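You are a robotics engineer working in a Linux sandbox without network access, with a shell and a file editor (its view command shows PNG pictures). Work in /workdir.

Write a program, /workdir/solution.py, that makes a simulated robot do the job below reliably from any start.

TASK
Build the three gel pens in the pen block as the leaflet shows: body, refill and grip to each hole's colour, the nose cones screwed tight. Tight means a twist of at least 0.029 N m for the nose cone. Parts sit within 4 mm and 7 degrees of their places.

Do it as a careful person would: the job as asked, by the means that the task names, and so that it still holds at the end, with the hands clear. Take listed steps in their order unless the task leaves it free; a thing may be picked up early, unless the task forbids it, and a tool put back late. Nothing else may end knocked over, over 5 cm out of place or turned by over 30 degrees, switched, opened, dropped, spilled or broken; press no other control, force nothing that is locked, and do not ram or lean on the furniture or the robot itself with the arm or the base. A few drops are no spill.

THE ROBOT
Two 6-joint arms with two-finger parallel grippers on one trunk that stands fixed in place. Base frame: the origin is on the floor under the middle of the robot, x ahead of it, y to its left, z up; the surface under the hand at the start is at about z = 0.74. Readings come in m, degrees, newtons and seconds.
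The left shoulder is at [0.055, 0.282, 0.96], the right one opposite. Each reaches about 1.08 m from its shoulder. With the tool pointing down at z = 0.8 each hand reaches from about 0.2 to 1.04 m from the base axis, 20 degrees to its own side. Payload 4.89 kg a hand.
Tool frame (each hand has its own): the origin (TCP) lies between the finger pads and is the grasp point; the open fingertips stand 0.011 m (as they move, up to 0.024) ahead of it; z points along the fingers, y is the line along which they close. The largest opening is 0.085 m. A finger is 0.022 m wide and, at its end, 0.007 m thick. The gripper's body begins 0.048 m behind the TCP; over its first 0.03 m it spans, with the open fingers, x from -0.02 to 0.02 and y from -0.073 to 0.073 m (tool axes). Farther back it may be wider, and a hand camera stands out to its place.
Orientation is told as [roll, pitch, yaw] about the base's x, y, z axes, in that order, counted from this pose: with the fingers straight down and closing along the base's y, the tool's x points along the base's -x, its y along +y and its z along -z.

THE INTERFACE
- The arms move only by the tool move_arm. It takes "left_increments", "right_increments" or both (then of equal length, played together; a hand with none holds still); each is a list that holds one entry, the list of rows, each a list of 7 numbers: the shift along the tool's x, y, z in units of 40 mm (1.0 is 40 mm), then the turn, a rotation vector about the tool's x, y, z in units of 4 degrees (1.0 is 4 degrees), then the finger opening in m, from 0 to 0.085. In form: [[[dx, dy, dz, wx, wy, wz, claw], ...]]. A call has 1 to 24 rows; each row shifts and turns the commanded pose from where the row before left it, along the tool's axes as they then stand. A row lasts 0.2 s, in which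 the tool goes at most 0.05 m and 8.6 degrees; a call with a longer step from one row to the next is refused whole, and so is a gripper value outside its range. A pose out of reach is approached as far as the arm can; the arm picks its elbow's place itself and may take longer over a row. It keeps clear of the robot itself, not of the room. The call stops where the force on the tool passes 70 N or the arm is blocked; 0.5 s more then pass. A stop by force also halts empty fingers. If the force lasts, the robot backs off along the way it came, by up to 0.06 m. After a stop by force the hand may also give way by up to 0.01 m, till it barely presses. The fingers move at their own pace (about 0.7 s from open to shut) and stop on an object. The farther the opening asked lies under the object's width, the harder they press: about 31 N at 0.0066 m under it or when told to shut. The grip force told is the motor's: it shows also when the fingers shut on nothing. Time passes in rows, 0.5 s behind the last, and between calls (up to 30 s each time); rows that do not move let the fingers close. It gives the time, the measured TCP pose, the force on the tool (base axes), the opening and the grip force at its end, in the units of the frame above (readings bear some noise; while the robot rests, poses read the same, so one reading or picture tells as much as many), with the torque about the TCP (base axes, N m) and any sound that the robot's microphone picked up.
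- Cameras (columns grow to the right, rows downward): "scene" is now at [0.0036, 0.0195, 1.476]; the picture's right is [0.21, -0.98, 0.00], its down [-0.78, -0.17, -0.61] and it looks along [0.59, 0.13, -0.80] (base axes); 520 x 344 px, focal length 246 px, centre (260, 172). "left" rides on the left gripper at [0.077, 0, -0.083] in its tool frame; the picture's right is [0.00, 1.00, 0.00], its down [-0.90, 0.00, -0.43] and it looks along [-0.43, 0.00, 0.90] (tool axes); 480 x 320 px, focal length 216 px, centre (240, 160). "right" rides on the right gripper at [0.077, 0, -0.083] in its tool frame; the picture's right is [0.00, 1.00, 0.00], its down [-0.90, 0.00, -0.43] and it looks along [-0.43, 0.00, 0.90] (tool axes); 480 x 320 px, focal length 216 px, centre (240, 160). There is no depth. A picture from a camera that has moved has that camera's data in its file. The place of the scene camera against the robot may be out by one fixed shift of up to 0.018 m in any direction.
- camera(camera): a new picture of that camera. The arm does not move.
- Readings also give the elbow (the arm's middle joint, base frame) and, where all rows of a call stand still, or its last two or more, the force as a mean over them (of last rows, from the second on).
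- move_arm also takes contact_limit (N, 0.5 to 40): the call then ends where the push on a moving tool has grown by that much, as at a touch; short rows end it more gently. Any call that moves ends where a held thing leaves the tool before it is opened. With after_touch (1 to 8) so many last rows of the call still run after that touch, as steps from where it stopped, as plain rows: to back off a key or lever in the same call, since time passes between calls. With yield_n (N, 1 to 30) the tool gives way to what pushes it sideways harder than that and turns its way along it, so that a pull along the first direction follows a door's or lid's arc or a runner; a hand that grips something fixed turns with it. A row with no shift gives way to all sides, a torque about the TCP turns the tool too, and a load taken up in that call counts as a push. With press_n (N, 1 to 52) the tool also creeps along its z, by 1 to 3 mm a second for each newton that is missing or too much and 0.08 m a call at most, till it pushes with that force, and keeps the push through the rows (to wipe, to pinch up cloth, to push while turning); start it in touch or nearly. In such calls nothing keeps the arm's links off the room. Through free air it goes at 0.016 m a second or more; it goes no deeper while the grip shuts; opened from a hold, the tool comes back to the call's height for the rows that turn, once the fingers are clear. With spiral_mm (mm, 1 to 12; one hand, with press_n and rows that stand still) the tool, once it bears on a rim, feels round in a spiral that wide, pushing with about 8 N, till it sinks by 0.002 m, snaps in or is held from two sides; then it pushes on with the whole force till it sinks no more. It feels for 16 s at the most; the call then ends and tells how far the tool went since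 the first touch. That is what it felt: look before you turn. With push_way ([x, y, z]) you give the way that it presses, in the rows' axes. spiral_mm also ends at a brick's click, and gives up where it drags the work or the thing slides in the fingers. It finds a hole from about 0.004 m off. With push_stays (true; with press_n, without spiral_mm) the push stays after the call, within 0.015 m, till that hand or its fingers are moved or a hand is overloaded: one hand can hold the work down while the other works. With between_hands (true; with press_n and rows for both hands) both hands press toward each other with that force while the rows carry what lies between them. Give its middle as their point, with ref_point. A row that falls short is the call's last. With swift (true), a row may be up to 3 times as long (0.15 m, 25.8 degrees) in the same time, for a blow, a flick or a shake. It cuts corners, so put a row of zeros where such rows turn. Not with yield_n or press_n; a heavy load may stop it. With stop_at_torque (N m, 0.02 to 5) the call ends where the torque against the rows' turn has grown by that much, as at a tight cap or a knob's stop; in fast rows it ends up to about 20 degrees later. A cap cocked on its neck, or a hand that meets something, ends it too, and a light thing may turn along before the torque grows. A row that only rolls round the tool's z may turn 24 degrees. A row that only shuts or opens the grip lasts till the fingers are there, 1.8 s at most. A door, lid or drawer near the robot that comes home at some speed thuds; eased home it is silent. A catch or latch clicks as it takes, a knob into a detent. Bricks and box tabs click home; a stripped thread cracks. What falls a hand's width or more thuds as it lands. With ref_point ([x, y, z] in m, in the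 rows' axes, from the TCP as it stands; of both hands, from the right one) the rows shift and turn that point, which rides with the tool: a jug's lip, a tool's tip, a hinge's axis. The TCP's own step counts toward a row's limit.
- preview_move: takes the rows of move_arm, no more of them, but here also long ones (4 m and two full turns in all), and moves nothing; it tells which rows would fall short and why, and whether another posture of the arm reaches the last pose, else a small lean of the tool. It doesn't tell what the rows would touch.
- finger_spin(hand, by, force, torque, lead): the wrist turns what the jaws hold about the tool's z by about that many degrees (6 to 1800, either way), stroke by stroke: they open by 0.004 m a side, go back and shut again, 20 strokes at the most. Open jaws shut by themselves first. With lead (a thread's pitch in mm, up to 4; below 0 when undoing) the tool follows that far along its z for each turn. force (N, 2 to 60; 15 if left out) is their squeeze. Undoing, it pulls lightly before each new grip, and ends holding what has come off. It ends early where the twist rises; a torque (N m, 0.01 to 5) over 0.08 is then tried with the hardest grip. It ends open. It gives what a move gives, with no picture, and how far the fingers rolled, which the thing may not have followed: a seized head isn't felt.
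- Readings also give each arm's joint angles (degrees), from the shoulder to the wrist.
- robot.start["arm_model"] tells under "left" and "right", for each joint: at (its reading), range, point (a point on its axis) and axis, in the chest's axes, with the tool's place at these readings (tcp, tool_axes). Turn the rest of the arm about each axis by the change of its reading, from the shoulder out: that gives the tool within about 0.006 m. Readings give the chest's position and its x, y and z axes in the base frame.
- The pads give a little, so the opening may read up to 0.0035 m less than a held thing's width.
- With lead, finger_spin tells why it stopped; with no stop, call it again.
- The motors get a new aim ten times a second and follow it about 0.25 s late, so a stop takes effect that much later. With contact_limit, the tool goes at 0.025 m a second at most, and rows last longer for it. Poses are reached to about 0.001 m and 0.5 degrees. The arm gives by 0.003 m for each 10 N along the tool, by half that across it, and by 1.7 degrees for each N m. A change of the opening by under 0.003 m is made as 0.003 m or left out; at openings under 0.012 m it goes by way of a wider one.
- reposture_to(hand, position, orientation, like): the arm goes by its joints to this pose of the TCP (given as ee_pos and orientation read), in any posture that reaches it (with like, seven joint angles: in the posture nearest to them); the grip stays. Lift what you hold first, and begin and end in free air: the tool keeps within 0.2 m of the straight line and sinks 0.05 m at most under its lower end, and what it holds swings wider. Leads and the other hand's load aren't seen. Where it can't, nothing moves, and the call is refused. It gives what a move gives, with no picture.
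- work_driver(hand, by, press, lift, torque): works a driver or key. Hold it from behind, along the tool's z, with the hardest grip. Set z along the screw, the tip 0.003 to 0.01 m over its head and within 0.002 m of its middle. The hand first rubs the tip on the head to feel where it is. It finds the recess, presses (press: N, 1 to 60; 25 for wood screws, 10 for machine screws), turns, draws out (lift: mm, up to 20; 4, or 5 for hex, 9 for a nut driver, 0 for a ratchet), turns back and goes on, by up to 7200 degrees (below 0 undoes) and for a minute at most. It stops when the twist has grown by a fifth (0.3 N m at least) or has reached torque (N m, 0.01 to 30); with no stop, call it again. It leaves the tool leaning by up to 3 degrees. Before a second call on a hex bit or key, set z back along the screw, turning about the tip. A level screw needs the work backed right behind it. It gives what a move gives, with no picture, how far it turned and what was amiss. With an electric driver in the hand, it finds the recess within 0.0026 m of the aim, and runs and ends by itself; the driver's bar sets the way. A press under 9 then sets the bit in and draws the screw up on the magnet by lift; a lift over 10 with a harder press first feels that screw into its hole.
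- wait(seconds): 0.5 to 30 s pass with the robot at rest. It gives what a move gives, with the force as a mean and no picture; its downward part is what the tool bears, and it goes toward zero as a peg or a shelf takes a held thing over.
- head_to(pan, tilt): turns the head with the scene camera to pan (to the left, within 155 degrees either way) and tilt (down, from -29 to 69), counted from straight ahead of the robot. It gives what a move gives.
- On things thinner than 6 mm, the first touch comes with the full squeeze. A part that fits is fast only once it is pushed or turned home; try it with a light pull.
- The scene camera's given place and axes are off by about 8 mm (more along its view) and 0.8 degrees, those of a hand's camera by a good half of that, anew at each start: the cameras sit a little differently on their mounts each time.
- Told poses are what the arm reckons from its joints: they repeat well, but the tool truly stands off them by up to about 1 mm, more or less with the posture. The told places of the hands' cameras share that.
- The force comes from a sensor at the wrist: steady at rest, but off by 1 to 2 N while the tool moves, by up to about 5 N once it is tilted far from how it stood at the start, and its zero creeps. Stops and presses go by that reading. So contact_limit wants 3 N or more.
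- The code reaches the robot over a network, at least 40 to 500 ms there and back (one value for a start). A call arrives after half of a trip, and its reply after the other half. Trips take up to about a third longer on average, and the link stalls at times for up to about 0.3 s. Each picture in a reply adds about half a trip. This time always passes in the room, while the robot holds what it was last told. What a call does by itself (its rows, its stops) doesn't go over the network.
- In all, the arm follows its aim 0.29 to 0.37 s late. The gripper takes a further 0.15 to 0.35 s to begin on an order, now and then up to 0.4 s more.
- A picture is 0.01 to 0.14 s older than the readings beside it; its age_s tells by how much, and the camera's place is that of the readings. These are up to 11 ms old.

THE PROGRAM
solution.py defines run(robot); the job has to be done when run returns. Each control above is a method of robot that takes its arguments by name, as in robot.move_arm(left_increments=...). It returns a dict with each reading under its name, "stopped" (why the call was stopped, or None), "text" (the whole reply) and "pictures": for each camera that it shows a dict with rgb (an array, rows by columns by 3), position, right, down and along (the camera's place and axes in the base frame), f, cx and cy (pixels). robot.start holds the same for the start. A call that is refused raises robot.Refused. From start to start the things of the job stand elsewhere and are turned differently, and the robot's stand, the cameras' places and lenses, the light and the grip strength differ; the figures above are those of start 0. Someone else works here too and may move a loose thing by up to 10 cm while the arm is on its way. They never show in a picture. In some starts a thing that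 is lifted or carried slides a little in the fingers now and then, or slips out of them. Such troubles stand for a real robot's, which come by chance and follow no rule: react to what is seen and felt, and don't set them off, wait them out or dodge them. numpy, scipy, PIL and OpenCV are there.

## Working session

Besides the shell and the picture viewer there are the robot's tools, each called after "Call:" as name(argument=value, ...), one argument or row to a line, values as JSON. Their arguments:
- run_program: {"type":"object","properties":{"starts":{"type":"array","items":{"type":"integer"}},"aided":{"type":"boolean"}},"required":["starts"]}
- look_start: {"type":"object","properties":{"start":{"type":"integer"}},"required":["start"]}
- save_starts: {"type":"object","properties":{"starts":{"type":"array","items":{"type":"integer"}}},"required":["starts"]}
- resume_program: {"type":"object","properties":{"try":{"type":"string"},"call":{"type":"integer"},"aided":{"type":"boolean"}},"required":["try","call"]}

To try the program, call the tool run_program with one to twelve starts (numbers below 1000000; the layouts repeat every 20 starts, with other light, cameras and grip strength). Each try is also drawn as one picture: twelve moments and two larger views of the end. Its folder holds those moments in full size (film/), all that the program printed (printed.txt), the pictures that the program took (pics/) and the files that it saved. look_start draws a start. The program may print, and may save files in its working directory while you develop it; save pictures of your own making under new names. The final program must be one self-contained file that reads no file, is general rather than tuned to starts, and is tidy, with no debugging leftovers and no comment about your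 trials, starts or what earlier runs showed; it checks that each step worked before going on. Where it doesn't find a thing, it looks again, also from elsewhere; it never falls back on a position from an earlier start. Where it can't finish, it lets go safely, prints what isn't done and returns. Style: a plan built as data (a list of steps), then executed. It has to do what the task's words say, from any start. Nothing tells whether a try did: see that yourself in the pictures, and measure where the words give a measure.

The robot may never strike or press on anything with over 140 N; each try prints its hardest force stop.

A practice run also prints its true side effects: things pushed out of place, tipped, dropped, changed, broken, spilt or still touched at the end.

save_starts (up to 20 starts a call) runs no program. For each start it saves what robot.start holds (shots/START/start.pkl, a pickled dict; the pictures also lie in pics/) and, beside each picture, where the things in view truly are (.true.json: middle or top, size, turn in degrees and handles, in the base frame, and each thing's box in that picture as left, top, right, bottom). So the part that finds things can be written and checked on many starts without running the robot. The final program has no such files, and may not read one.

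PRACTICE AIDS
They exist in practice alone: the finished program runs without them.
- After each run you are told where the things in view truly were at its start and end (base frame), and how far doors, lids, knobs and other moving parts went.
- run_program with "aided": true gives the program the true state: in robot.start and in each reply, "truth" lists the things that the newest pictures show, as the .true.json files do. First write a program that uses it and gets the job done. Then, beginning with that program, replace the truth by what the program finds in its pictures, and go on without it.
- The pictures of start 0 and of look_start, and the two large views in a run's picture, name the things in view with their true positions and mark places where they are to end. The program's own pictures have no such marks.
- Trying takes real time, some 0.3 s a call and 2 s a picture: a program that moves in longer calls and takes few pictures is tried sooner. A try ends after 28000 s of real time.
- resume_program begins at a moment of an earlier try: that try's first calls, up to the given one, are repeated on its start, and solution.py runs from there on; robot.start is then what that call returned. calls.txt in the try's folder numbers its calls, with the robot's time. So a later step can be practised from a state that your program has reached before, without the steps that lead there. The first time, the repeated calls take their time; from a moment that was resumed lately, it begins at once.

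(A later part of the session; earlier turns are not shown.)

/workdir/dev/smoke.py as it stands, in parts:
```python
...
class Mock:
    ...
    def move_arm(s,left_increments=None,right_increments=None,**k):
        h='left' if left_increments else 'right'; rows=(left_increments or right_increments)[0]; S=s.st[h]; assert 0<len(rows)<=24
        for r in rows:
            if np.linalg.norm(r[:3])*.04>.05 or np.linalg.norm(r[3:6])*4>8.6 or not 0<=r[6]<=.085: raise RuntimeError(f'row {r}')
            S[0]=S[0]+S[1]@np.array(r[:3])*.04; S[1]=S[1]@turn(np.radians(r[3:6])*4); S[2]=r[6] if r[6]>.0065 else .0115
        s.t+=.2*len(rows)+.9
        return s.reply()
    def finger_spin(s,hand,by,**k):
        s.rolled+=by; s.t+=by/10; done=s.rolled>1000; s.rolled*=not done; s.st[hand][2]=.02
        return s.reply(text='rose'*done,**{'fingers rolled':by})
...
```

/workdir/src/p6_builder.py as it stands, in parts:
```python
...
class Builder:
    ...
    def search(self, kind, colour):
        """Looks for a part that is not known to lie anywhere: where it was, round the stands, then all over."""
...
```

```bash
cd /workdir; sed -n 1,200p runs/024_start1/log.txt | grep -v -E "survey|== |  pen n|  picked" | sed -E 's/ truth tilt [0-9]+//; s/ +/ /g; s/\[ /[/g' | cut -c1-175
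```

```text
[20 p9 63s] rings 0.22 n8 [545. 144.] bias [0. 0. 0.6]
[39 p17 120s] rings 0.18 n8 [544.8 144.4] bias [0. 0. 0.1]
[54 p22 166s] parts board moved 4
[66 p27 215s] pen rest moved 7
[74 p30 243s] located pink body [541. 402.5 766. ] tilt 90 hd -63 sc 1.06 err [-0. 0.5 0. ]
[74 p30 243s] pick left at [538. 408.3 781.2] merit 2.90 open 20 lean -60 down 30 roll -0 load [-13.2 0. 9.9]
[89 p33 287s] held moved [-1.2 -0.3 0.3] turned 0.2 sc 0.98 err [0.2 -0.1 -0.8] | assumed err [0.9 0.4 -1.6] t
[90 p33 289s] insert left at [585.4 203. 862.2] seat [576.5 189.2 752. ] deepest 752.0
[94 p33 298s] inserted bottom [576.1 189.5 753.7] op 0.0112
[111 p38 350s] located teal body [581.2 422.7 766.1] tilt 90 hd -63 sc 1.15 err [-0.8 0.7 0.1]
[111 p38 350s] pick left at [578.3 428.5 781.3] merit 2.90 open 20 lean -60 down 30 roll -0 load [-13.2 0. 9.9]
[127 p41 400s] held moved [1.4 0.1 0.9] turned 0.9 sc 0.70 err [-0.5 0.2 -3.3] | assumed err [-0.6 0. -1.6] t
[128 p41 403s] insert left at [530.9 144.3 863.5] seat [545. 144.1 752. ] deepest 752.0
[130 p41 408s] move_arm left [530.7 144.1 839.3] op=0.0112 F=[4.7, 1.6, -0.7] Mz=-0.21 stop=touch []
[131 p41 431s] move_arm left [531.4 143.3 811.9] op=0.0112 F=[4.7, -1.9, 3.0] Mz=-0.26 stop=None ['the left tool went since the first touch: [0.001, -0.0008, -0.0002]']
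[132 p41 432s] inserted bottom [546.5 142.6 749.7] op 0.0112
[147 p46 476s] located purple body [500.7 382.1 766. ] tilt 90 hd -63 sc 1.04 err [-0.3 0.1 -0. ]
[147 p46 476s] pick left at [497.8 387.9 781.2] merit 2.90 open 20 lean -60 down 30 roll -0 load [-13.2 0. 9.9]
[165 p49 534s] held moved [0.1 -0. -0.2] turned 0.9 sc 0.84 err [-0.5 0.1 -0.7] | assumed err [-0.3 0.1 -0.8] t
[166 p49 536s] insert left at [500.1 96.6 861. ] seat [515.2 96.5 752. ] deepest 752.0
[170 p49 545s] inserted bottom [514.3 96.6 753.7] op 0.0112
[187 p54 593s] located pink refill [595.4 -125.5 808.5] tilt 0 hd 54 sc 1.25 err [-0.6 0.5 0.5]
[187 p54 593s] pick right at [595.5 -125.3 832.9] merit 3.18 open 15 lean 0 down 0 roll 0 load [-0. 0. 24.4]
[203 p57 643s] held moved [0.9 0.9 0.7] turned 1.7 sc 1.03 err [-1. -0.9 -1.5] | assumed err [0.2 -0.7 -0.8] t
[208 p57 658s] hold left of 42 best 2.00 toward -130 pitch 51 op 0.0117 F [0.5 2. -2. ]
[208 p57 658s] insert right at [579.8 188.3 980.8] seat [577.9 187.4 788.5] deepest 826.5
[212 p57 668s] inserted bottom [577.8 187.4 828.3] op 0.0057
[231 p62 715s] parts board moved 3
[231 p62 715s] located teal refill [589.7 -35.9 808.5] tilt 1 hd 171 sc 1.09 err [-0.3 0.1 0.5]
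[231 p62 715s] pick right at [589.4 -35.9 832.9] merit 3.18 open 15 lean 0 down 1 roll 0 load [-0. 0. 24.4]
[246 p65 763s] held moved [-0.2 -0.1 1.1] turned 0.9 sc 0.94 err [-0.2 0.1 -0.8] | assumed err [-0.3 0.3 0.4] t
[252 p65 783s] hold left of 6 best 1.33 toward -31 pitch 59 op 0.0112 F [4.9 3.6 -0.6]
[252 p65 783s] insert right at [544.9 146.2 980.8] seat [547.2 140.3 788.5] deepest 826.7
[256 p65 792s] inserted bottom [546.9 141.9 828.1] op 0.0057
[275 p70 845s] located purple refill [592.4 -80.9 808.4] tilt 0 hd -36 sc 1.17 err [-0.6 0.1 0.4]
[275 p70 845s] pick right at [592.5 -80.9 832.9] merit 3.18 open 15 lean 0 down 0 roll 0 load [-0. 0. 24.4]
[291 p73 894s] held moved [-0.5 0.1 1. ] turned 0.6 sc 0.87 err [-0.3 0. -0.7] | assumed err [-0.7 0.3 0.4] t
[298 p73 922s] hold left of 21 best 1.81 toward -11 pitch 58 op 0.0117 F [4.4 4.1 0.5]
[298 p73 922s] insert right at [515.4 98.7 980.5] seat [515. 95.2 788.5] deepest 826.8
[302 p73 932s] inserted bottom [515. 95.7 828.4] op 0.0057
[324 p78 990s] located pink grip [628.6 -85.2 754. ] tilt 0 hd 0 sc 1.38 err [-0.4 -0.2 0. ]
[324 p78 990s] pick right at [628.6 -85.2 771.5] merit 3.18 open 22 lean 0 down 0 roll 0 load [-0. 0. 17.5]
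[339 p81 1034s] held moved [-0.7 -0.1 1.4] turned 1.9 sc 0.43 err [0.5 -1. -1.7] | assumed err [0.2 -1.6 -0.3] t
[345 p81 1054s] hold left of 32 best 1.61 toward -110 pitch 74 op 0.0117 F [1.6 4. -2.2]
[345 p81 1054s] insert right at [576.4 187. 947.2] seat [576.8 187.4 850. ] deepest 850.0
[347 p81 1058s] move_arm right [576.1 187.4 915.3] op=0.0125 F=[-0.4, 0.5, 0.9] Mz=0.03 stop=touch []
[348 p81 1071s] move_arm right [578.3 188.9 880.7] op=0.0127 F=[-0.6, 1.0, 2.2] Mz=0.02 stop=sank ['the right tool went since the first touch: [0.002, 0.0014, -0.0344]']
[349 p81 1072s] inserted bottom [578.6 188.2 849.2] op 0.0127
[360 p83 1097s] confirm pink grip [576.9 186.4 858.4] tilt 1 hd 162 sc 1.04 err [-0.1 0.4 -5.6]
[370 p86 1123s] located teal grip [527.2 -137.4 764. ] tilt 0 hd 0 sc 1.49 err [-0.8 0.6 -0. ]
[370 p86 1123s] pick right at [527.2 -137.4 781.5] merit 3.18 open 22 lean 0 down 0 roll 0 load [-0. 0. 17.5]
[388 p89 1186s] held moved [0.2 1.4 0.9] turned 0.1 sc 0.50 err [-1.4 1.3 -0.5] | assumed err [-0.8 0.1 0.4] t
[393 p89 1199s] hold left of 7 best 1.14 toward -50 pitch 67 op 0.0117 F [4.7 4.1 -1.1]
[393 p89 1199s] insert right at [545.3 141.2 946.9] seat [545.9 140.6 850. ] deepest 850.0
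[395 p89 1205s] move_arm right [545.5 141.5 915.7] op=0.0133 F=[-0.8, 0.8, 0.8] Mz=0.02 stop=touch []
[396 p89 1210s] move_arm right [545.7 140.8 882.1] op=0.0133 F=[-0.5, 0.8, 1.1] Mz=0.05 stop=sank ['the right tool went since the first touch: [0.0001, -0.0007, -0.0334]']
[397 p89 1212s] inserted bottom [545.7 141.2 850.1] op 0.0133
[406 p91 1231s] confirm teal grip [545.6 141.3 857.7] tilt 2 hd 138 sc 1.11 err [-0.4 0.3 -6.3]
[415 p94 1258s] located purple grip [562.1 -88.8 764. ] tilt 0 hd 0 sc 1.30 err [-0.9 -0.8 -0. ]
[415 p94 1258s] pick right at [557.7 -88.8 786.2] merit 3.10 open 22 lean -15 down 15 roll 0 load [1.6 0. 22.6]
[431 p97 1305s] held moved [-0.8 0.2 0.8] turned 0.9 sc 0.76 err [-0.1 0.3 -0.8] | assumed err [-1.1 0.1 -0.2] t
[437 p97 1325s] hold left of 4 best 1.20 toward -40 pitch 66 op 0.0112 F [6. 4.6 -0.9]
[437 p97 1325s] insert right at [510.6 96. 952.1] seat [514.8 95. 850. ] deepest 850.0
[439 p97 1331s] move_arm right [510.2 96. 921.2] op=0.0133 F=[0.1, 0.6, 0.0] Mz=0.0 stop=touch []
[440 p97 1338s] move_arm right [510.5 95.8 887.5] op=0.0133 F=[-0.6, 0.3, 0.6] Mz=0.03 stop=sank ['the right tool went since the first touch: [0.0001, -0.0005, -0.0337]']
[441 p97 1339s] inserted bottom [515.5 95.6 850.1] op 0.0133
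[450 p99 1357s] confirm purple grip [514.3 95.8 857.7] tilt 0 hd 82 sc 1.15 err [-0.7 0.8 -6.3]
[466 p105 1404s] located nose cone [496.9 -17.7 755.2] tilt 103 hd 170 sc 0.55 err [-0.1 -0.7 0.2]
[466 p105 1404s] team ('left', 0.47)
[466 p105 1404s] pick right at [497. -17.7 777.4] merit 2.69 open 33 lean 180 down 0 roll 0 load [0. 0.1 22.2]
[472 p105 1428s] put aside
[491 p111 1476s] located nose cone [337.1 -19.2 745.2] tilt 103 hd -147 sc 0.72 err [-0.9 -0.2 0.2]
[491 p111 1476s] team ('right', 1.05)
[491 p111 1476s] pick right at [335.2 -20.4 768.5] merit 1.47 open 22 lean 60 down 43 roll -0 load [14.2 0. 18.6]
[507 p114 1527s] held moved [-2.1 -0.3 0.9] turned 0.1 sc 0.30 err [-0. 0.1 -0.8] | assumed err [0.2 0.5 1.6] trut
[512 p114 1540s] hold left of 82 best 1.94 toward -120 pitch 66 op 0.0112 F [1.6 3.3 -1.8]
[512 p114 1540s] insert right at [586.6 164.7 922.2] seat [577. 186. 878.] deepest 881.0
[514 p114 1545s] move_arm right [586.3 164.8 890.5] op=0.0127 F=[-2.1, -1.6, 0.6] Mz=-0.27 stop=touch []
[515 p114 1563s] move_arm right [588.7 165.2 888.8] op=0.0125 F=[-1.9, 0.3, 3.6] Mz=-0.3 stop=None ['the right tool went since the first touch: [0.0021, 0.0004, -0.0013]']
[516 p114 1564s] inserted bottom [579. 185.7 880.8] op 0.0125
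[526 p116 1587s] confirm nose cone [576.4 186.9 887.7] tilt 2 hd 82 sc 0.32 err [-0.6 0.9 -4.3]
[536 p118 1615s] hold left of 28 best 2.00 toward -110 pitch 59 op 0.0117 F [2. 2.6 -2. ]
[539 p118 1649s] finger_spin right [577. 186.5 905.7] op=0.02 F=[-0.2, -0.1, 0.2] Mz=0.02 stop=None ['fingers rolled: 360.0']
[540 p118 1679s] finger_spin right [577.3 186.6 904.3] op=0.0208 F=[-0.6, 0.4, -0.4] Mz=0.01 stop=None ['fingers rolled: 360.0']
[541 p118 1716s] finger_spin right [577.6 186.6 903.5] op=0.0195 F=[-0.1, 1.0, -0.1] Mz=0.01 stop=the twist at the wrist rose to the torque asked for ['fingers rolled: 321.0',
[552 p118 1734s] tighten 0.031
[553 p118 1747s] finger_spin right [577.6 186.6 903.6] op=0.0195 F=[-1.0, 0.2, -0.1] Mz=0.01 stop=the twist at the wrist rose to the torque asked for ['fingers rolled: 0.0', '
[564 p118 1766s] tighten 0.061
[573 p120 1784s] confirm nose cone [576.9 186.8 886.5] tilt 3 hd 41 sc 0.31 err [0.9 0.8 -2.5]
[592 p126 1844s] parts board moved 3
[592 p126 1844s] located nose cone [561. -130.8 755.2] tilt 103 hd -103 sc 0.56 err [0. 0.2 0.2]
[592 p126 1844s] team None
[592 p126 1844s] pick right at [553.2 -128.9 777.4] merit 2.29 open 33 lean -180 down 0 roll 0 load [-8. -0.1 22.2]
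[598 p126 1869s] put aside
[616 p132 1917s] located nose cone [359. -118.7 745.2] tilt 103 hd -38 sc 0.72 err [-1. 0.3 0.2]
[616 p132 1917s] team ('right', 1.73)
[616 p132 1917s] pick right at [364. -122.5 765.6] merit 1.73 open 22 lean -45 down 58 roll 0 load [-14. 0. 16.2]
[631 p135 1966s] held moved [-0. 0.5 0.5] turned 0.9 sc 0.34 err [-0.8 -0.3 -0.6] | assumed err [-0.2 -0.1 -0.3] t
[636 p135 1979s] hold left of 15 best 1.31 toward -31 pitch 60 op 0.0112 F [5.3 6.1 -0.4]
[636 p135 1979s] insert right at [561.1 131.3 927.9] seat [545.2 142.9 877.9] deepest 881.0
[638 p135 1984s] move_arm right [560.8 131.5 897.9] op=0.0127 F=[-1.0, -0.8, 0.3] Mz=-0.14 stop=touch []
[639 p135 1995s] move_arm right [560.5 131.9 893.7] op=0.0127 F=[0.0, -1.2, 0.5] Mz=-0.09 stop=sank ['the right tool went since the first touch: [-0.0004, 0.0007, -0.0039]']
[640 p135 1997s] inserted bottom [545.1 145.2 880.7] op 0.0127
[650 p137 2019s] !!! mount nose cone teal: the teal body is not seen in its hole
put a nose cone on the teal pen: the teal body is not seen in its hole
[661 p139 2054s] confirm nose cone [544.7 140.3 892.2] tilt 2 hd 175 sc 0.33 err [-0.3 0.3 0.2]
[668 p141 2074s] !!! screw teal: the nose cone cannot be reached from above
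screw the teal pen's nose cone tight: the nose cone cannot be reached from above
[688 p143 2142s] hold left of 6 best 1.27 toward -31 pitch 59 op 0.0112 F [4.2 3.4 -1. ]
[691 p143 2177s] finger_spin right [545. 143. 907.5] op=0.02 F=[0.3, 1.0, -0.3] Mz=-0.01 stop=None ['fingers rolled: 360.0']
[692 p143 2208s] finger_spin right [544.8 141.9 907.3] op=0.02 F=[0.5, 0.6, -0.4] Mz=-0.02 stop=None ['fingers rolled: 360.0']
[693 p143 2245s] finger_spin right [544.8 142.4 906.9] op=0.02 F=[-0.3, 1.3, -0.8] Mz=-0.01 stop=the twist at the wrist rose to the torque asked for ['fingers rolled: 321.0', 
[704 p143 2264s] tighten 0.005
[705 p143 2276s] finger_spin right [544.8 142.7 907.1] op=0.0195 F=[0.2, 1.5, -0.5] Mz=-0.02 stop=the twist at the wrist rose to the torque asked for ['fingers rolled: 0.0', '
[716 p143 2294s] tighten 0.030
[717 p143 2307s] finger_spin right [544.9 142.6 907.2] op=0.0195 F=[0.3, 0.2, -0.4] Mz=-0.01 stop=the twist at the wrist rose to the torque asked for ['fingers rolled: 0.0', '
[728 p143 2325s] tighten 0.023
[729 p143 2338s] finger_spin right [544.8 142.6 907.1] op=0.02 F=[0.0, -0.2, -0.8] Mz=-0.02 stop=the twist at the wrist rose to the torque asked for ['fingers rolled: 0.0', 's
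[740 p143 2356s] tighten 0.050
[750 p145 2379s] confirm nose cone [545. 139. 887.6] tilt 1 hd 43 sc 0.41 err [-0. 0. -1.4]
[767 p151 2426s] located nose cone [536.3 -22.8 755.2] tilt 103 hd -116 sc 0.46 err [-0.7 1.2 0.2]
[767 p151 2426s] team None
[767 p151 2426s] pick right at [539.8 -15.7 776.6] merit 2.69 open 22 lean -103 down 0 roll 0 load [-7.9 0. 21.4]
[774 p151 2453s] put aside
[793 p157 2505s] located nose cone [359.1 20.3 745.2] tilt 103 hd -81 sc 0.62 err [-0.9 0.3 0.2]
[793 p157 2505s] team ('right', 1.73)
[793 p157 2505s] pick right at [360. 14.1 765.6] merit 1.73 open 22 lean -45 down 58 roll -0 load [-14. 0. 16.2]
[812 p160 2569s] held moved [0.8 0.1 0.4] turned 1.5 sc 0.27 err [0.9 -0.5 -1.7] | assumed err [1.3 -0.5 -0.9] t
[818 p160 2589s] hold left of 6 best 0.98 toward -49 pitch 61 op 0.0117 F [3.9 2.9 -1.5]
[818 p160 2589s] insert right at [491.5 86.2 926. ] seat [511.6 94.7 877.9] deepest 881.0
[820 p160 2593s] move_arm right [492.9 85.1 898.9] op=0.0127 F=[1.2, -1.0, 0.5] Mz=0.01 stop=touch []
[821 p160 2606s] move_arm right [495.1 87.3 892.6] op=0.0127 F=[-0.5, -1.2, -1.0] Mz=0.05 stop=sank ['the right tool went since the first touch: [0.002, 0.0027, -0.0045]']
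[822 p160 2608s] inserted bottom [514.1 96.6 880.5] op 0.0127
[834 p162 2640s] confirm nose cone [512.9 94.4 887.5] tilt 4 hd 161 sc 0.35 err [-1.1 0.4 -4.5]
```

```bash
cd /workdir; for s in 1 2 3 4 5 6 7; do echo "--- $s $(grep '== ' runs/024_start$s/log.txt | tail -1 | grep -o 'cpu.*')"; python - $s <<'E'
import re,sys
o=''
for l in open(f'/workdir/runs/024_start{sys.argv[1]}/log.txt'):
    if '== screw' in l: o+='\n'+l.split("'")[1]+': '
    m=re.search(r'finger_spin (\w)\w+ \[.* (\S+)\] op=.*rolled: (\d+)',l)
    if m: o+=f"{m[1]}{float(m[2])-900:.1f}/{m[3]}{'*'*('rose' in l)} "
    m=re.search(r'tighten (\S+)',l)
    if m: o+=f"T{float(m[1])*1000:.0f} "
print(o.strip())
E
done; grep -n "finger_spin" runs/024_start1/calls.txt | head -3
```

```text
--- 1 cpu 180
pink: r5.7/360 r4.3/360 r3.5/321* T31 r3.6/0* T61 
teal: 
teal: r7.5/360 r7.3/360 r6.9/321* T5 r7.1/0* T30 r7.2/0* T23 r7.1/0* T50 
purple: l6.8/360 l6.4/360 l6.3/321* T29 l6.6/0* T40 l6.7/0* T35 l6.7/0* T53
--- 2 cpu 189
pink: l6.1/360 l5.4/360 l4.6/360 l4.7/1* T32 l4.7/0* T29 l4.8/0* T43 
pink: l7.8/0* T28 T33 T36 l8.2/0* T22 l8.2/0* T40 l8.4/0* T23 
pink: l6.4/1* T11 l6.4/0* T-25 l6.5/0* T-3 l6.5/1* T40 l6.5/0* T-3 l6.9/0* T29 
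teal: l6.3/360 l6.1/360 l6.1/360 l6.3/1* T25 l6.5/0* T39 l6.4/0* T42 
teal: l6.7/0* T45 
purple: r5.4/360 r4.5/360 r3.8/340* T36 r3.8/0* T51
--- 3 cpu 159
pink: l5.3/360 l5.2/360 l4.1/1* T27 l4.1/0* T55 
teal: l5.9/360 l4.6/360 l3.7/350* T31 l3.4/0* T48 
purple: l5.9/360 l3.7/360 l3.7/1* T22 l3.8/0* T52
--- 4 cpu 222
pink: r5.1/360 r4.8/360 r4.5/360 r4.7/1* T20 r4.8/0* T44 r5.2/0* T31 
pink: r6.9/0* T30 r6.9/0* T18 r6.4/1* T13 r6.4/0* T39 r6.4/0* T89
--- 5 cpu 220
pink: l6.6/360 l6.1/360 l5.6/321* T28 l5.7/0* T64 
teal: l6.1/360 l4.6/360 l3.6/360 l3.6/1* T20 l3.7/0* T43 l3.7/0* T67 
purple: r5.9/360 r5.9/360 r5.5/350* T20 r5.7/0* T45
--- 6 cpu 203
pink: r5.4/360 r4.4/360 r3.5/331* T30 r3.4/0* T50 
teal: r5.7/360 r4.9/360 r4.3/360 r4.2/8* T19 r4.1/0* T46 
purple: r4.3/360 r3.2/360 r3.3/1* T23 r3.4/0* T47
--- 7 cpu 173
pink: r5.1/360 r4.9/360 r4.6/360 r4.7/1* T26 r4.9/0* T42 r4.9/0* T54 
teal: r5.1/360 r4.2/360 r3.9/331* T29 r4.1/0* T40 r4.3/0* T32 r4.5/0* T3 
teal: r5.4/1* T53 
purple: 
purple: l6.4/360 l5.9/360 l5.3/340* T20 l5.5/0* T42 l5.7/0* T62
539:539 1649.3 s finger_spin
540:540 1679.2 s finger_spin
541:541 1716.1 s finger_spin
```

```bash
cd /workdir; f(){ sed -n "$2p" runs/024_start$1/log.txt | grep -v -E "survey|== |  picked" | sed -E 's/ truth tilt / tt/; s/ +/ /g; s/\[ /[/g; s/the (right|left) tool went since the first touch//; s/move_arm //' | cut -c1-150; echo; }; f 2 80,136; f 4 155,226
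```

```text
[356 p83 887s] confirm pink grip [557. 140.2 857.3] tilt 0 hd 70 sc 1.14 err [-1. -0.8 -6.7] tt0
[367 p86 916s] located teal grip [572.2 29. 764. ] tilt 0 hd 0 sc 1.45 err [-0.8 -0. 0. ] tt0
[367 p86 916s] pick right at [564.5 31. 794.5] merit 2.10 open 18 lean 0 down 0 roll 0 load [8. 0. 30.5]
[385 p89 976s] pen n3 teal body [534.2 190. 818. ] tilt 1 hd 126 sc 0.47 err [1.2 -1. 0. ] tt0
[385 p89 976s] held moved [1.5 0.5 0.6] turned 1.8 sc 0.88 err [0.8 1.9 -0.9] tt2 | assumed err [0.2 0.4 -0.2] t
[390 p89 988s] hold left of 9 best 1.18 toward -150 pitch 58 op 0.0115 F [-3.3 2.6 1.8]
[390 p89 988s] insert right at [531.5 183.6 960.3] seat [533.7 190.6 850. ] deepest 850.0
[392 p89 992s] right [531.6 181.9 929.9] op=0.0133 F=[0.0, 0.2, 0.3] Mz=0.04 stop=touch []
[393 p89 1002s] right [532.1 181.7 909.1] op=0.0127 F=[0.7, -0.3, -1.4] Mz=0.02 stop=sank [': [0.0005, -0.0001, -0.0205]']
[394 p89 1003s] right [532.4 182.1 908.7] op=0.0127 F=[0.1, 0.2, -0.3] Mz=0.02 stop=touch []
Trying again: the grip does not go in
[407 p92 1034s] pen n3 teal body [534. 189.3 818. ] tilt 1 hd 110 sc 0.50 err [0. -0.7 0. ] tt0
[407 p92 1034s] held moved [-0.5 -0.8 0.1] turned 1.2 sc 1.14 err [0.5 0.4 -1.2] tt1 | assumed err [1.3 0.9 -1.1] t
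[413 p92 1050s] hold left of 9 best 1.18 toward -130 pitch 75 op 0.0112 F [-4. 1.7 3.6]
[413 p92 1050s] insert right at [532.9 182.5 960.3] seat [533.8 190. 850. ] deepest 850.0
[415 p92 1054s] right [532.8 181.4 928.8] op=0.0127 F=[0.1, -0.4, -0.5] Mz=0.02 stop=touch []
[416 p92 1059s] right [533.5 181.5 895.1] op=0.0127 F=[0.2, -0.1, 0.5] Mz=0.01 stop=sank [': [0.0004, -0.0002, -0.0335]']
[417 p92 1060s] inserted bottom [533.6 190.7 850. ] op 0.0127
[427 p94 1079s] pen n2 teal body [531.3 188.3 818. ] tilt 1 hd -95 sc 0.35 err [-2.7 -1.7 0. ] tt0
[427 p94 1079s] confirm teal grip [533.3 189.3 858.4] tilt 1 hd -96 sc 0.95 err [0.3 -0.7 -5.6] tt0
[435 p97 1098s] located purple grip [563.2 -0.9 764. ] tilt 0 hd 0 sc 1.53 err [-0.8 0.1 -0. ] tt0
[435 p97 1098s] pick right at [560.9 -0.9 786.7] merit 3.15 open 22 lean -15 down 15 roll 0 load [3.6 0. 22.6]
[451 p100 1143s] pen n3 purple body [506.6 240. 818. ] tilt 1 hd 24 sc 0.57 err [-1.4 0. 0. ] tt0
[451 p100 1143s] held moved [-1.1 -1.1 0.7] turned 0.8 sc 0.66 err [1.8 0.5 -1. ] tt1 | assumed err [0.6 -0.6 -0.7] t
[458 p100 1161s] hold left of 48 best 2.00 toward -100 pitch 67 op 0.0112 F [1.2 0. 3.7]
[458 p100 1161s] insert right at [508.7 237.1 951.7] seat [507.3 240.4 850. ] deepest 850.0
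[460 p100 1165s] right [508. 235.6 921.3] op=0.0124 F=[0.2, -0.5, 0.2] Mz=0.04 stop=touch []
[461 p100 1173s] right [510. 236.9 886.9] op=0.0124 F=[0.2, -0.3, 0.6] Mz=0.01 stop=sank [': [0.0018, 0.0012, -0.0344]']
[462 p100 1174s] inserted bottom [510.6 241.6 850.4] op 0.0124
[471 p102 1188s] pen n2 purple body [505.9 239.6 818. ] tilt 0 hd -17 sc 0.56 err [-2.1 -0.4 0. ] tt0
[471 p102 1188s] confirm purple grip [507.4 239.9 859.8] tilt 1 hd 57 sc 1.21 err [-0.6 -0.1 -4.2] tt0
[488 p108 1231s] located nose cone [522.8 -119.7 745.2] tilt 103 hd 23 sc 0.50 err [-1.2 -0.7 0.2] tt103
[488 p108 1231s] team None
[488 p108 1231s] pick right at [523.2 -123.8 767.3] merit 1.78 open 34 lean -132 down 0 roll 0 load [-4.1 -0.2 22.1]
[494 p108 1249s] right [522.7 -124.8 783.9] op=0.0 F=[0.0, -0.6, -0.4] Mz=0.0 stop=stopped in row 4 (right hand): the held thing left the tool; the co
[494 p108 1249s] !!! mount nose cone pink: the nose cone slipped out of the right hand
put a nose cone on the pink pen: the nose cone slipped out of the right hand
[508 p114 1287s] located nose cone [513. -8.5 755.2] tilt 103 hd -58 sc 0.65 err [-0. 0.5 0.2] tt103
[508 p114 1287s] team ('right', 1.47)
[508 p114 1287s] pick right at [514.2 -10.4 778.5] merit 1.47 open 22 lean -60 down 43 roll 0 load [-14.2 0. 18.6]
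[523 p117 1331s] pen n3 pink body [557.1 141.1 818. ] tilt 1 hd -153 sc 0.38 err [-0.9 0.1 0. ] tt0
[523 p117 1331s] held moved [2.3 0.7 -1.4] turned 3.6 sc 0.24 err [-1.1 0.1 -0.7] tt2 | assumed err [1.1 1.1 0.5] trut
[529 p117 1347s] hold left of 16 best 1.61 toward -160 pitch 49 op 0.0115 F [-1.7 0.7 1.2]
[529 p117 1347s] insert right at [538.1 125.4 921.5] seat [556.3 140.7 878. ] deepest 881.0
[531 p117 1351s] right [538.5 124. 892.7] op=0.0127 F=[2.2, 0.3, 1.5] Mz=0.15 stop=touch []
[532 p117 1362s] right [538.6 126.7 888.1] op=0.0127 F=[2.2, 0.7, 1.9] Mz=0.11 stop=sank [': [0.0002, 0.0025, -0.0042]']
[533 p117 1363s] inserted bottom [556.5 143.9 881.4] op 0.0127
[543 p119 1384s] pen n2 pink body [556. 140.5 818. ] tilt 2 hd 124 sc 0.41 err [-2. -1.5 0. ] tt0
[543 p119 1384s] confirm nose cone [555.5 141.6 885.9] tilt 3 hd 121 sc 0.34 err [-2.5 -0.4 -6.1] tt0

[667 p122 1732s] confirm nose cone [637.8 189.7 888.3] tilt 1 hd 88 sc 0.38 err [-0.2 0.7 -0.7] tt0
[687 p128 1791s] located nose cone [561.5 7.5 745.2] tilt 103 hd 28 sc 0.69 err [-0.5 0.5 0.2] tt103
[687 p128 1791s] team ('left', 1.79)
[687 p128 1791s] pick left at [565.3 9.5 767.3] merit 1.85 open 22 lean 90 down 13 roll -0 load [0.8 0. 22.5]
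[705 p131 1849s] pen n3 teal body [584.7 186.8 818. ] tilt 2 hd 101 sc 0.28 err [1.7 -0.2 0. ] tt0
[705 p131 1849s] held moved [-1.7 0.6 0.2] turned 0.4 sc 0.30 err [-1.1 0.1 -2.2] tt3 | assumed err [-0.5 0.2 -0.6] t
[710 p131 1861s] hold right of 17 best 1.51 toward 90 pitch 56 op 0.0115 F [-3.5 -2.3 -0.9]
[710 p131 1861s] insert left at [590.5 212.6 922.5] seat [584.3 188.9 878. ] deepest 881.0
[712 p131 1865s] left [590.3 211.2 893.1] op=0.0126 F=[-0.5, 1.5, 0.0] Mz=0.28 stop=touch []
[713 p131 1868s] left [591.7 213. 882.4] op=0.0 F=[-1.0, 1.9, 0.3] Mz=0.29 stop=stopped in row 2 (left hand): the held thing left the tool; the comman
[713 p131 1868s] !!! mount nose cone teal: the nose cone slipped out of the left hand
put a nose cone on the teal pen: the nose cone slipped out of the left hand
[738 p137 1935s] located nose cone [581.9 -83.8 755.2] tilt 103 hd -100 sc 0.56 err [-0.1 1.2 0.2] tt103
[738 p137 1935s] team ('right', 1.1)
[738 p137 1935s] pick right at [583.2 -76.1 776.6] merit 2.77 open 22 lean -103 down 0 roll 0 load [-7.9 0. 21.4]
[744 p137 1954s] put aside
[763 p143 1998s] located nose cone [422.8 -80.3 745.2] tilt 103 hd -62 sc 0.72 err [-0.2 0.7 0.2] tt103
[763 p143 1998s] team ('right', 1.73)
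[763 p143 1998s] pick right at [425.7 -85.9 765.6] merit 1.73 open 22 lean -45 down 58 roll -0 load [-14. 0. 16.2]
[780 p146 2041s] pen n3 teal body [585. 185.3 818. ] tilt 1 hd 83 sc 0.31 err [1. -1.7 0. ] tt0
[780 p146 2041s] held moved [-0.4 -0.4 1. ] turned 2.5 sc 0.28 err [-0.6 1. -0.6] tt1 | assumed err [-1.1 -0. -0.1] t
[786 p146 2054s] hold left of 19 best 1.18 toward -81 pitch 43 op 0.0115 F [-0.2 1.2 0.2]
[786 p146 2054s] insert right at [584.2 167.4 927.3] seat [585.1 186.7 878. ] deepest 881.0
[787 p146 2056s] right [584.5 166.8 911.1] op=0.0129 F=[-1.2, -1.0, -0.9] Mz=-0.1 stop=touch []
[788 p146 2074s] right [583.2 164. 908.8] op=0.0129 F=[2.3, 0.4, 3.7] Mz=-0.15 stop=None [': [-0.0011, -0.0025, -0.0001]']
Trying again: the nose cone does not go in
[799 p149 2094s] pen n3 teal body [582.4 185.5 818. ] tilt 2 hd 107 sc 0.30 err [-1.6 -2.5 0. ] tt0
[799 p149 2094s] held moved [-1.7 1.1 1.1] turned 4.3 sc 0.23 err [-2. 3.2 -0.4] tt1 | assumed err [-1.1 1.1 -0.8] t
[805 p149 2107s] hold left of 21 best 1.23 toward -89 pitch 44 op 0.0115 F [0.3 2.1 -0.1]
[805 p149 2107s] insert right at [579.5 168.2 926.5] seat [581.8 187.5 878. ] deepest 881.0
[806 p149 2109s] right [580.9 167.6 909.1] op=0.0129 F=[-1.8, -2.3, -0.2] Mz=-0.04 stop=touch []
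[807 p149 2127s] right [581.2 167.1 908.8] op=0.0129 F=[-3.0, 1.4, 4.8] Mz=-0.11 stop=None [': [0.0004, -0.0004, -0.0002]']
Trying again: the nose cone does not go in
[818 p152 2147s] pen n3 teal body [581.8 185.1 818. ] tilt 2 hd 113 sc 0.30 err [-1.2 -1.9 0. ] tt0
[818 p152 2147s] held moved [-2. 0.9 1.1] turned 7.2 sc 0.27 err [-1.2 3.4 -0.1] tt0 | assumed err [-0.4 1.2 -0.6] t
[824 p152 2160s] hold left of 19 best 1.24 toward -89 pitch 44 op 0.0115 F [0.4 1.4 0.4]
[824 p152 2160s] insert right at [578.8 168.1 925.7] seat [581. 187. 878.] deepest 881.0
[825 p152 2162s] right [579.6 167.2 910.7] op=0.0129 F=[-0.5, -1.5, -0.6] Mz=-0.06 stop=touch []
[826 p152 2180s] right [578.7 165.3 908.8] op=0.0129 F=[2.5, 0.3, 5.1] Mz=-0.01 stop=None [': [-0.0009, -0.0018, -0.0002]']
[826 p152 2180s] !!! mount nose cone teal: the nose cone does not go in
put a nose cone on the teal pen: the nose cone does not go in
[830 p152 2189s] put aside
[866 p164 2275s] located nose cone [386. 141.7 745.2] tilt 103 hd -65 sc 0.71 err [0. 0.7 0.2] tt103
[866 p164 2275s] pick left at [387.8 137.8 767.3] merit 1.85 open 22 lean 90 down 13 roll -0 load [0.8 0. 22.5]
Trying again: the teal body is not seen in its hole
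Trying again: the teal body is not seen in its hole
[899 p173 2348s] pen n3 teal body [584. 187. 818.] tilt 3 hd 84 sc 0.27 err [1. -1. 0.] tt0
[899 p173 2348s] held moved [0.4 0.8 1.2] turned 0.3 sc 0.29 err [-0.8 -1.9 -1. ] tt3 | assumed err [0.1 -0.9 -1.4] t
[904 p173 2360s] hold right of 16 best 1.49 toward 90 pitch 55 op 0.0115 F [-0.3 -2.6 0.2]
[904 p173 2360s] insert left at [587. 215.2 923.9] seat [584.4 190. 877.9] deepest 881.0
[905 p173 2361s] left [587. 214.2 911.8] op=0.0126 F=[-0.7, 1.5, 1.1] Mz=0.26 stop=touch []
[906 p173 2369s] left [587. 210.5 904.7] op=0.0126 F=[-0.3, 1.8, 0.2] Mz=0.28 stop=sank [': [0.0003, -0.0037, -0.007]']
[906 p173 2369s] !!! mount nose cone teal: the nose cone does not go in
put a nose cone on the teal pen: the nose cone does not go in
[911 p173 2382s] put aside
[935 p179 2443s] located nose cone [379.5 198.7 745.2] tilt 103 hd -73 sc 0.69 err [0.5 -0.3 0.2] tt103
[935 p179 2443s] pick left at [380.7 194.6 767.3] merit 1.85 open 22 lean 90 down 13 roll -0 load [0.8 0. 22.5]
[942 p179 2467s] left [380.4 194.6 787.6] op=0.0 F=[1.5, -0.1, -1.2] Mz=0.05 stop=stopped in row 4 (left hand): the held thing left the tool; the comm
[942 p179 2467s] !!! mount nose cone teal: the nose cone slipped out of the left hand
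put a nose cone on the teal pen: the nose cone slipped out of the left hand
```

```bash
cd /workdir; cat dev/e14.py | cut -c1-260; for r in 014 015 016; do echo "-- $r"; cut -c1-200 runs/${r}_start0/printed.txt | head -40; done
```

```text
import builtins
def run(robot):
    global print
    say=builtins.print
    print=lambda *a,**k:None
    L=Arm(robot,'left'); Rr=Arm(robot,'right')
    def T(tag=''):
        o=robot.camera(camera='right'); r={}
        for n in ('nose cone','gel pen body'):
            c=tr(o,n)
            if c: r[n]=min(c,key=lambda t:np.linalg.norm(np.array(t['centre'])-[.468,.111,.86]))
        say(tag,[(t['centre'][2],t['yaw']) for t in r.values()],Rr.o['right_orientation'][2],Rr.w,Rr.o['right_moment'][2],Rr.o['left_moment'][2])
    def ex(o):
        import re
        for l in o['text'].split('\n'):
            if not re.match(r'(t:|left_|right_|chest|head pan|left joints|right joints)',l): say('   TEXT',l[:300])
    T()
    for i in range(22):
        o=Rr.play([[0,0,0,0,0,1,0]]*2+[[0]*7]*3); ex(o); T(i)
    o=robot.wait(seconds=2); say(o['text'])
-- 014
pen grip (0, 1) touch [0.6 0.2 0.1] True
   TEXT the right tool went since the first touch: [-0.0011, -0.0002, -0.0342]
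   TEXT stopped in row 2 (right hand): it sank and bears again, or is held from two sides; the commanded pose is now the measured one
   after [ -0.4   0.3 -34.2] dt 13.2 [0.  0.3 1.2] w 0.0133 [3.2, -2.3, 2.2]
  truth pen grip ([0.468, 0.111, 0.864], 89.0, 2) tcp [0.468  0.1113 0.8893] w 0.0133 30.8
  truth gel pen body ([0.468, 0.112, 0.818], -22.0, 1) tcp [0.4622 0.1161 0.8288] w 0.0115 31.1
  truth pen grip ([0.468, 0.111, 0.864], 89.0, 1) tcp [0.4677 0.1109 0.9693] w 0.0281 0.0
  truth nose cone ([0.526, -0.036, 0.756], 126.0, 102) tcp [ 0.5277 -0.0352  0.7763] w 0.0129 31.4
  truth nose cone ([0.526, -0.036, 0.935], 126.0, 102) tcp [ 0.5279 -0.0355  0.955 ] w 0.0129 30.8
  truth nose cone ([0.468, 0.11, 0.92], -173.0, 2) tcp [0.4698 0.0904 0.9188] w 0.0129 30.6
nose cone (0, 2) touch [0.3 2.1 1.9] True
   TEXT the right tool went since the first touch: [-0.0011, -0.0007, -0.0043]
   TEXT stopped in row 2 (right hand): it sank and bears again, or is held from two sides; the commanded pose is now the measured one
   after [-1.7  1.  -2.8] dt 13.7 [-0.6  0.2 -0.9] w 0.0129 [2.8, -3.0, 1.6]
  truth nose cone ([0.467, 0.111, 0.892], -171.0, 0) tcp [0.4691 0.0914 0.8911] w 0.0129 30.9
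  truth gel pen body ([0.467, 0.112, 0.818], -22.0, 0) tcp [0.4622 0.1161 0.8288] w 0.0115 31.1
  truth nose cone ([0.467, 0.111, 0.903], -172.0, 0) tcp [0.4689 0.0913 0.902 ] w 0.0129 31.0
nose cone (2, 0) touch [-0.4  0.7  5.3] True
   TEXT the right tool went since the first touch: [-0.0001, -0.0017, -0.0031]
   TEXT stopped in row 2 (right hand): it sank and bears again, or is held from two sides; the commanded pose is now the measured one
   after [-0.7 -0.7 -2.9] dt 8.3 [ 0.   0.5 -0.8] w 0.0129 [3.3, -3.0, 3.0]
  truth nose cone ([0.467, 0.109, 0.892], -171.0, 1) tcp [0.4699 0.0896 0.8908] w 0.0129 30.4
  truth gel pen body ([0.467, 0.111, 0.818], -22.0, 1) tcp [0.4622 0.1161 0.8288] w 0.0115 31.1
  truth nose cone ([0.468, 0.109, 0.903], -172.0, 0) tcp [0.4696 0.0898 0.902 ] w 0.0129 30.8
nose cone (-1, -1) touch [-0.7 -0.8 -2.9] True
   TEXT the right tool went since the first touch: [-0.0003, 0.0022, 0.0001]
   TEXT stopped in row 2 (right hand): it sank and bears again, or is held from two sides; the commanded pose is now the measured one
   after [-0.4  1.7 -2.8] dt 11.3 [-0.8 -1.1 -0.5] w 0.0129 [3.5, -1.4, 1.6]
  truth nose cone ([0.468, 0.111, 0.892], -173.0, 1) tcp [0.4693 0.092  0.8914] w 0.0129 31.2
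  truth gel pen body ([0.468, 0.111, 0.818], -21.0, 0) tcp [0.4622 0.1161 0.8288] w 0.0115 31.1
  truth nose cone ([0.468, 0.112, 0.892], -173.0, 0) tcp [0.4715 0.0582 0.9125] w 0.0281 0.0
  truth nose cone ([0.468, 0.111, 0.892], -173.0, 0) tcp [0.4684 0.1118 0.9062] w 0.0281 0.0
-- 015
 [([0.468, 0.111, 0.892], -173.0, 0), ([0.468, 0.112, 0.818], -21.0, 0)] tcp [0.4684 0.1119 0.9061] [0.1, 0.1, 0.1] w 0.0281 [-0.2, 0.0, 0.3] [0.0, -0.06, 0.0] [0.27, 0.35, -0.05]
   TEXT fingers rolled: 240.0
   TEXT strokes: 3
308.1 [([0.468, 0.111, 0.892], -57.0, 0), ([0.468, 0.112, 0.818], -21.0, 0)] tcp [0.4681 0.1107 0.9064] [0.0, -0.2, -59.7] w 0.0196 [0.4, 0.3, -0.1] [-0.06, 0.03, 0.0] [0.23, 0.3, -0.04]
   TEXT fingers rolled: 240.0
   TEXT strokes: 3
336.0 [([0.468, 0.111, 0.891], 63.0, 0), ([0.468, 0.112, 0.818], -21.0, 0)] tcp [0.4678 0.1111 0.9066] [-0.3, -0.1, 60.5] w 0.0196 [0.3, 0.2, -0.8] [-0.04, 0.03, 0.02] [0.26, 0.32, -0.05]
   TEXT fingers rolled: 240.0
   TEXT strokes: 3
355.3 [([0.468, 0.111, 0.89], -178.0, 0), ([0.468, 0.112, 0.818], -21.0, 0)] tcp [0.4681 0.1111 0.9064] [-0.5, 0.0, 0.3] w 0.0196 [0.3, 0.3, -0.2] [-0.05, 0.03, 0.0] [0.28, 0.34, -0.01]
   TEXT fingers rolled: 240.0
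   TEXT strokes: 3
375.1 [([0.468, 0.111, 0.89], -59.0, 0), ([0.468, 0.112, 0.818], -21.0, 0)] tcp [0.4679 0.1108 0.9062] [-0.3, -0.5, -59.7] w 0.0196 [0.1, -0.5, -0.2] [0.05, 0.01, 0.0] [0.31, 0.32, 0.03]
   TEXT fingers rolled: 121.0
   TEXT strokes: 3
   TEXT stopped: the twist at the wrist rose to the torque asked for
400.1 [([0.468, 0.111, 0.889], 168.0, 0), ([0.468, 0.112, 0.818], -21.0, 0)] tcp [0.4676 0.1111 0.9064] [-0.6, 0.4, 47.2] w 0.02 [-0.4, -0.3, -0.2] [0.03, -0.06, 0.01] [0.25, 0.26, 0.0]
gripped [([0.468, 0.111, 0.889], 169.0, 0), ([0.468, 0.112, 0.818], -21.0, 0)] tcp [0.4679 0.1111 0.9066] [0.0, -0.2, 59.9] w 0.0118 [0.1, -0.2, -0.1] [0.03, 0.03, 0.01] [0.29, 0.25, 0.04]
0 [([0.468, 0.111, 0.889], 166.0, 0), ([0.468, 0.112, 0.818], -21.0, 0)] tcp [0.4679 0.1111 0.9066] [0.0, -0.2, 57.2] w 0.0118 [-0.1, 0.2, -0.5] [-0.05, -0.01, 0.04] [0.32, 0.31, -0.01]
1 [([0.468, 0.111, 0.889], 163.0, 0), ([0.468, 0.112, 0.818], -21.0, 0)] tcp [0.4679 0.1111 0.9066] [0.0, -0.2, 54.2] w 0.0118 [-0.4, 0.3, -0.2] [-0.03, -0.06, 0.04] [0.27, 0.25, -0.01]
2 [([0.468, 0.111, 0.889], 160.0, 0), ([0.468, 0.112, 0.818], -21.0, 0)] tcp [0.4679 0.111  0.9066] [0.0, -0.2, 51.0] w 0.0118 [-0.2, 0.2, -0.1] [-0.01, -0.06, 0.03] [0.29, 0.25, 0.01]
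3 [([0.468, 0.111, 0.889], 157.0, 0), ([0.468, 0.112, 0.818], -21.0, 0)] tcp [0.4679 0.111  0.9066] [0.0, -0.1, 48.0] w 0.0118 [0.2, 0.1, -0.1] [-0.01, 0.01, 0.03] [0.29, 0.26, 0.0]
4 [([0.468, 0.111, 0.889], 154.0, 0), ([0.468, 0.112, 0.818], -21.0, 0)] tcp [0.4679 0.111  0.9066] [0.0, -0.1, 45.0] w 0.0118 [0.3, 0.4, -0.1] [-0.06, 0.02, 0.03] [0.31, 0.27, 0.03]
5 [([0.468, 0.111, 0.889], 151.0, 0), ([0.468, 0.112, 0.818], -21.0, 0)] tcp [0.4679 0.111  0.9066] [0.0, -0.1, 42.1] w 0.0118 [-0.2, -0.2, -0.4] [0.02, -0.04, 0.03] [0.27, 0.25, -0.02]
6 [([0.468, 0.111, 0.889], 148.0, 0), ([0.468, 0.112, 0.818], -21.0, 0)] tcp [0.4679 0.111  0.9066] [0.0, -0.1, 39.1] w 0.0118 [0.0, 0.5, 0.1] [-0.06, -0.02, 0.05] [0.32, 0.31, -0.01]
7 [([0.468, 0.111, 0.889], 145.0, 0), ([0.468, 0.112, 0.818], -21.0, 0)] tcp [0.4679 0.111  0.9066] [0.0, -0.1, 36.0] w 0.0118 [-0.1, 0.5, -0.1] [-0.06, -0.07, 0.05] [0.31, 0.28, 0.0]
8 [([0.468, 0.111, 0.889], 142.0, 0), ([0.468, 0.112, 0.818], -21.0, 0)] tcp [0.4679 0.111  0.9066] [0.0, -0.1, 33.0] w 0.0118 [0.4, -0.2, 0.0] [0.0, 0.03, 0.06] [0.3, 0.3, -0.03]
9 [([0.468, 0.111, 0.889], 139.0, 0), ([0.468, 0.112, 0.818], -21.0, 0)] tcp [0.4679 0.1109 0.9066] [0.1, -0.1, 30.0] w 0.0118 [0.3, 0.4, -0.2] [-0.04, 0.0, 0.06] [0.3, 0.28, -0.02]
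10 [([0.468, 0.111, 0.889], 136.0, 0), ([0.468, 0.112, 0.818], -21.0, 0)] tcp [0.4679 0.1109 0.9066] [0.1, -0.1, 27.2] w 0.0118 [0.3, 0.7, -0.7] [-0.06, -0.02, 0.07] [0.29, 0.29, -0.08]
11 [([0.468, 0.111, 0.889], 133.0, 0), ([0.468, 0.112, 0.818], -22.0, 0)] tcp [0.4679 0.1109 0.9066] [0.1, -0.1, 24.2] w 0.0126 [0.4, 0.1, -0.4] [0.0, 0.03, 0.05] [0.3, 0.27, -0.05]
12 [([0.468, 0.111, 0.889], 131.0, 0), ([0.468, 0.112, 0.818], -22.0, 0)] tcp [0.4679 0.1109 0.9066] [0.1, -0.1, 21.2] w 0.0126 [-0.1, 0.6, -0.5] [-0.08, -0.04, 0.07] [0.3, 0.28, -0.04]
13 [([0.468, 0.111, 0.889], 128.0, 0), ([0.468, 0.112, 0.818], -22.0, 0)] tcp [0.4679 0.1109 0.9065] [0.1, -0.1, 18.2] w 0.0126 [0.2, 0.2, -0.8] [-0.01, 0.0, 0.07] [0.31, 0.31, -0.03]
-- 016
 [(0.889, 128.0), (0.818, -22.0)] 18.2 0.0126 0.06 -0.03
0 [(0.889, 121.0), (0.818, -22.0)] 10.1 0.0126 0.08 -0.09
1 [(0.889, 115.0), (0.818, -22.0)] 2.4 0.0126 0.05 -0.05
2 [(0.889, 111.0), (0.818, -22.0)] -5.8 0.0126 0.1 -0.12
3 [(0.889, 110.0), (0.818, -22.0)] -13.7 0.0129 0.07 -0.08
4 [(0.889, 110.0), (0.818, -22.0)] -21.8 0.0129 0.03 -0.06
5 [(0.889, 110.0), (0.818, -22.0)] -30.0 0.0126 0.04 -0.09
6 [(0.889, 109.0), (0.818, -22.0)] -37.6 0.0126 0.1 -0.17
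7 [(0.889, 108.0), (0.818, -22.0)] -45.7 0.0126 0.09 -0.08
8 [(0.889, 107.0), (0.818, -22.0)] -53.8 0.0129 0.04 -0.07
9 [(0.889, 107.0), (0.818, -22.0)] -61.8 0.0129 0.05 -0.1
10 [(0.889, 107.0), (0.818, -22.0)] -69.9 0.0126 0.0 0.0
11 [(0.889, 106.0), (0.818, -22.0)] -77.7 0.0126 0.12 -0.18
12 [(0.889, 105.0), (0.818, -23.0)] -85.7 0.0129 0.09 -0.18
13 [(0.889, 104.0), (0.818, -23.0)] -93.7 0.0129 0.02 -0.09
14 [(0.889, 104.0), (0.818, -23.0)] -101.9 0.0129 0.06 -0.15
15 [(0.889, 104.0), (0.818, -23.0)] -109.8 0.0126 0.07 -0.13
16 [(0.889, 103.0), (0.818, -23.0)] -117.8 0.0126 0.08 -0.13
17 [(0.889, 102.0), (0.818, -23.0)] -125.8 0.0129 0.1 -0.12
18 [(0.889, 102.0), (0.818, -23.0)] -133.9 0.0129 0.05 -0.13
   TEXT right hand out of reach, approached as far as the arm can: row 1 (row 1: joint 6 at its end (1 is at the shoulder); short by 0.001 m and 3.0 degrees)
19 [(0.889, 102.0), (0.818, -23.0)] -134.3 0.0129 0.08 -0.14
   TEXT right hand out of reach, approached as far as the arm can: row 1 (row 1: joint 6 at its end (1 is at the shoulder); short by 0.001 m and 4.0 degrees)
20 [(0.889, 102.0), (0.818, -23.0)] -134.6 0.0129 0.1 -0.14
   TEXT right hand out of reach, approached as far as the arm can: row 1 (row 1: joint 6 at its end (1 is at the shoulder); short by 0.001 m and 4.0 degrees)
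21 [(0.889, 102.0), (0.818, -23.0)] -134.5 0.0129 0.06 -0.1
t: 467.1
left_ee_pos: [0.4627, 0.1158, 0.8285]
left_orientation: [0.6, -61.9, -40.8]
left_ft_force: [5.3, -5.2, 3.9]
left_mean force: [5.13, -5.39, 4.15]
left_moment: [0.47, 0.47, -0.11]
left_opening: 0.0115
left_grasp_force: 30.7
left_joint angles: [7.5, 50.5, 0.0, 147.7, 255.8, 61.5, -17.1]
left_elbow: [0.3841, 0.371, 1.2308]
right_ee_pos: [0.4685, 0.1101, 0.9061]
right_orientation: [-0.4, 0.0, -134.5]
right_ft_force: [-2.2, 3.1, -0.3]
right_mean force: [-2.45, 3.05, -0.16]
```

```bash
cd /workdir; tail -2 runs/014_start0/calls.txt; head -2 runs/015_start0/calls.txt; grep -c . runs/015_start0/calls.txt; grep -n finger_spin runs/015_start0/calls.txt | head -2; cat > solution.py <<'E'
import numpy as np
def run(robot):
    def T(tag,o):
        c=robot.camera(camera='right'); r=[]
        for n in ('nose cone','gel pen body'):
            k=[t for t in c['truth'] if t['name']==n]
            if k: t=min(k,key=lambda t:np.linalg.norm(np.array(t['centre'])-[.468,.111,.86])); r.append((t['centre'][2],t['yaw']))
        print(tag,r,o['right_ee_pos'][2],o['right_orientation'][2],o.get('fingers rolled'),str(o['stopped'])[:40],o['t'])
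    o=robot.move_arm(right_increments=[[[0,0,.05,0,0,0,.022]]*1]); T('down',o)
    for i in range(5):
        o=robot.finger_spin(hand='right',by=480,force=20,torque=.045,lead=.05); T('run',o)
        if 'rose' in o['text']: break
    for tq,f in ((.045,20),(.06,30),(.06,30),(.07,30),(.07,30),(.078,30)):
        o=robot.finger_spin(hand='right',by=60,force=f,torque=tq,lead=.05); T(tq,o)
E
```

```text
125 289.0 s move_arm
126 289.1 s camera
1 2.6 s move_arm
2 4.5 s move_arm
168
128:128 308.1 s finger_spin
130:130 336.0 s finger_spin
```

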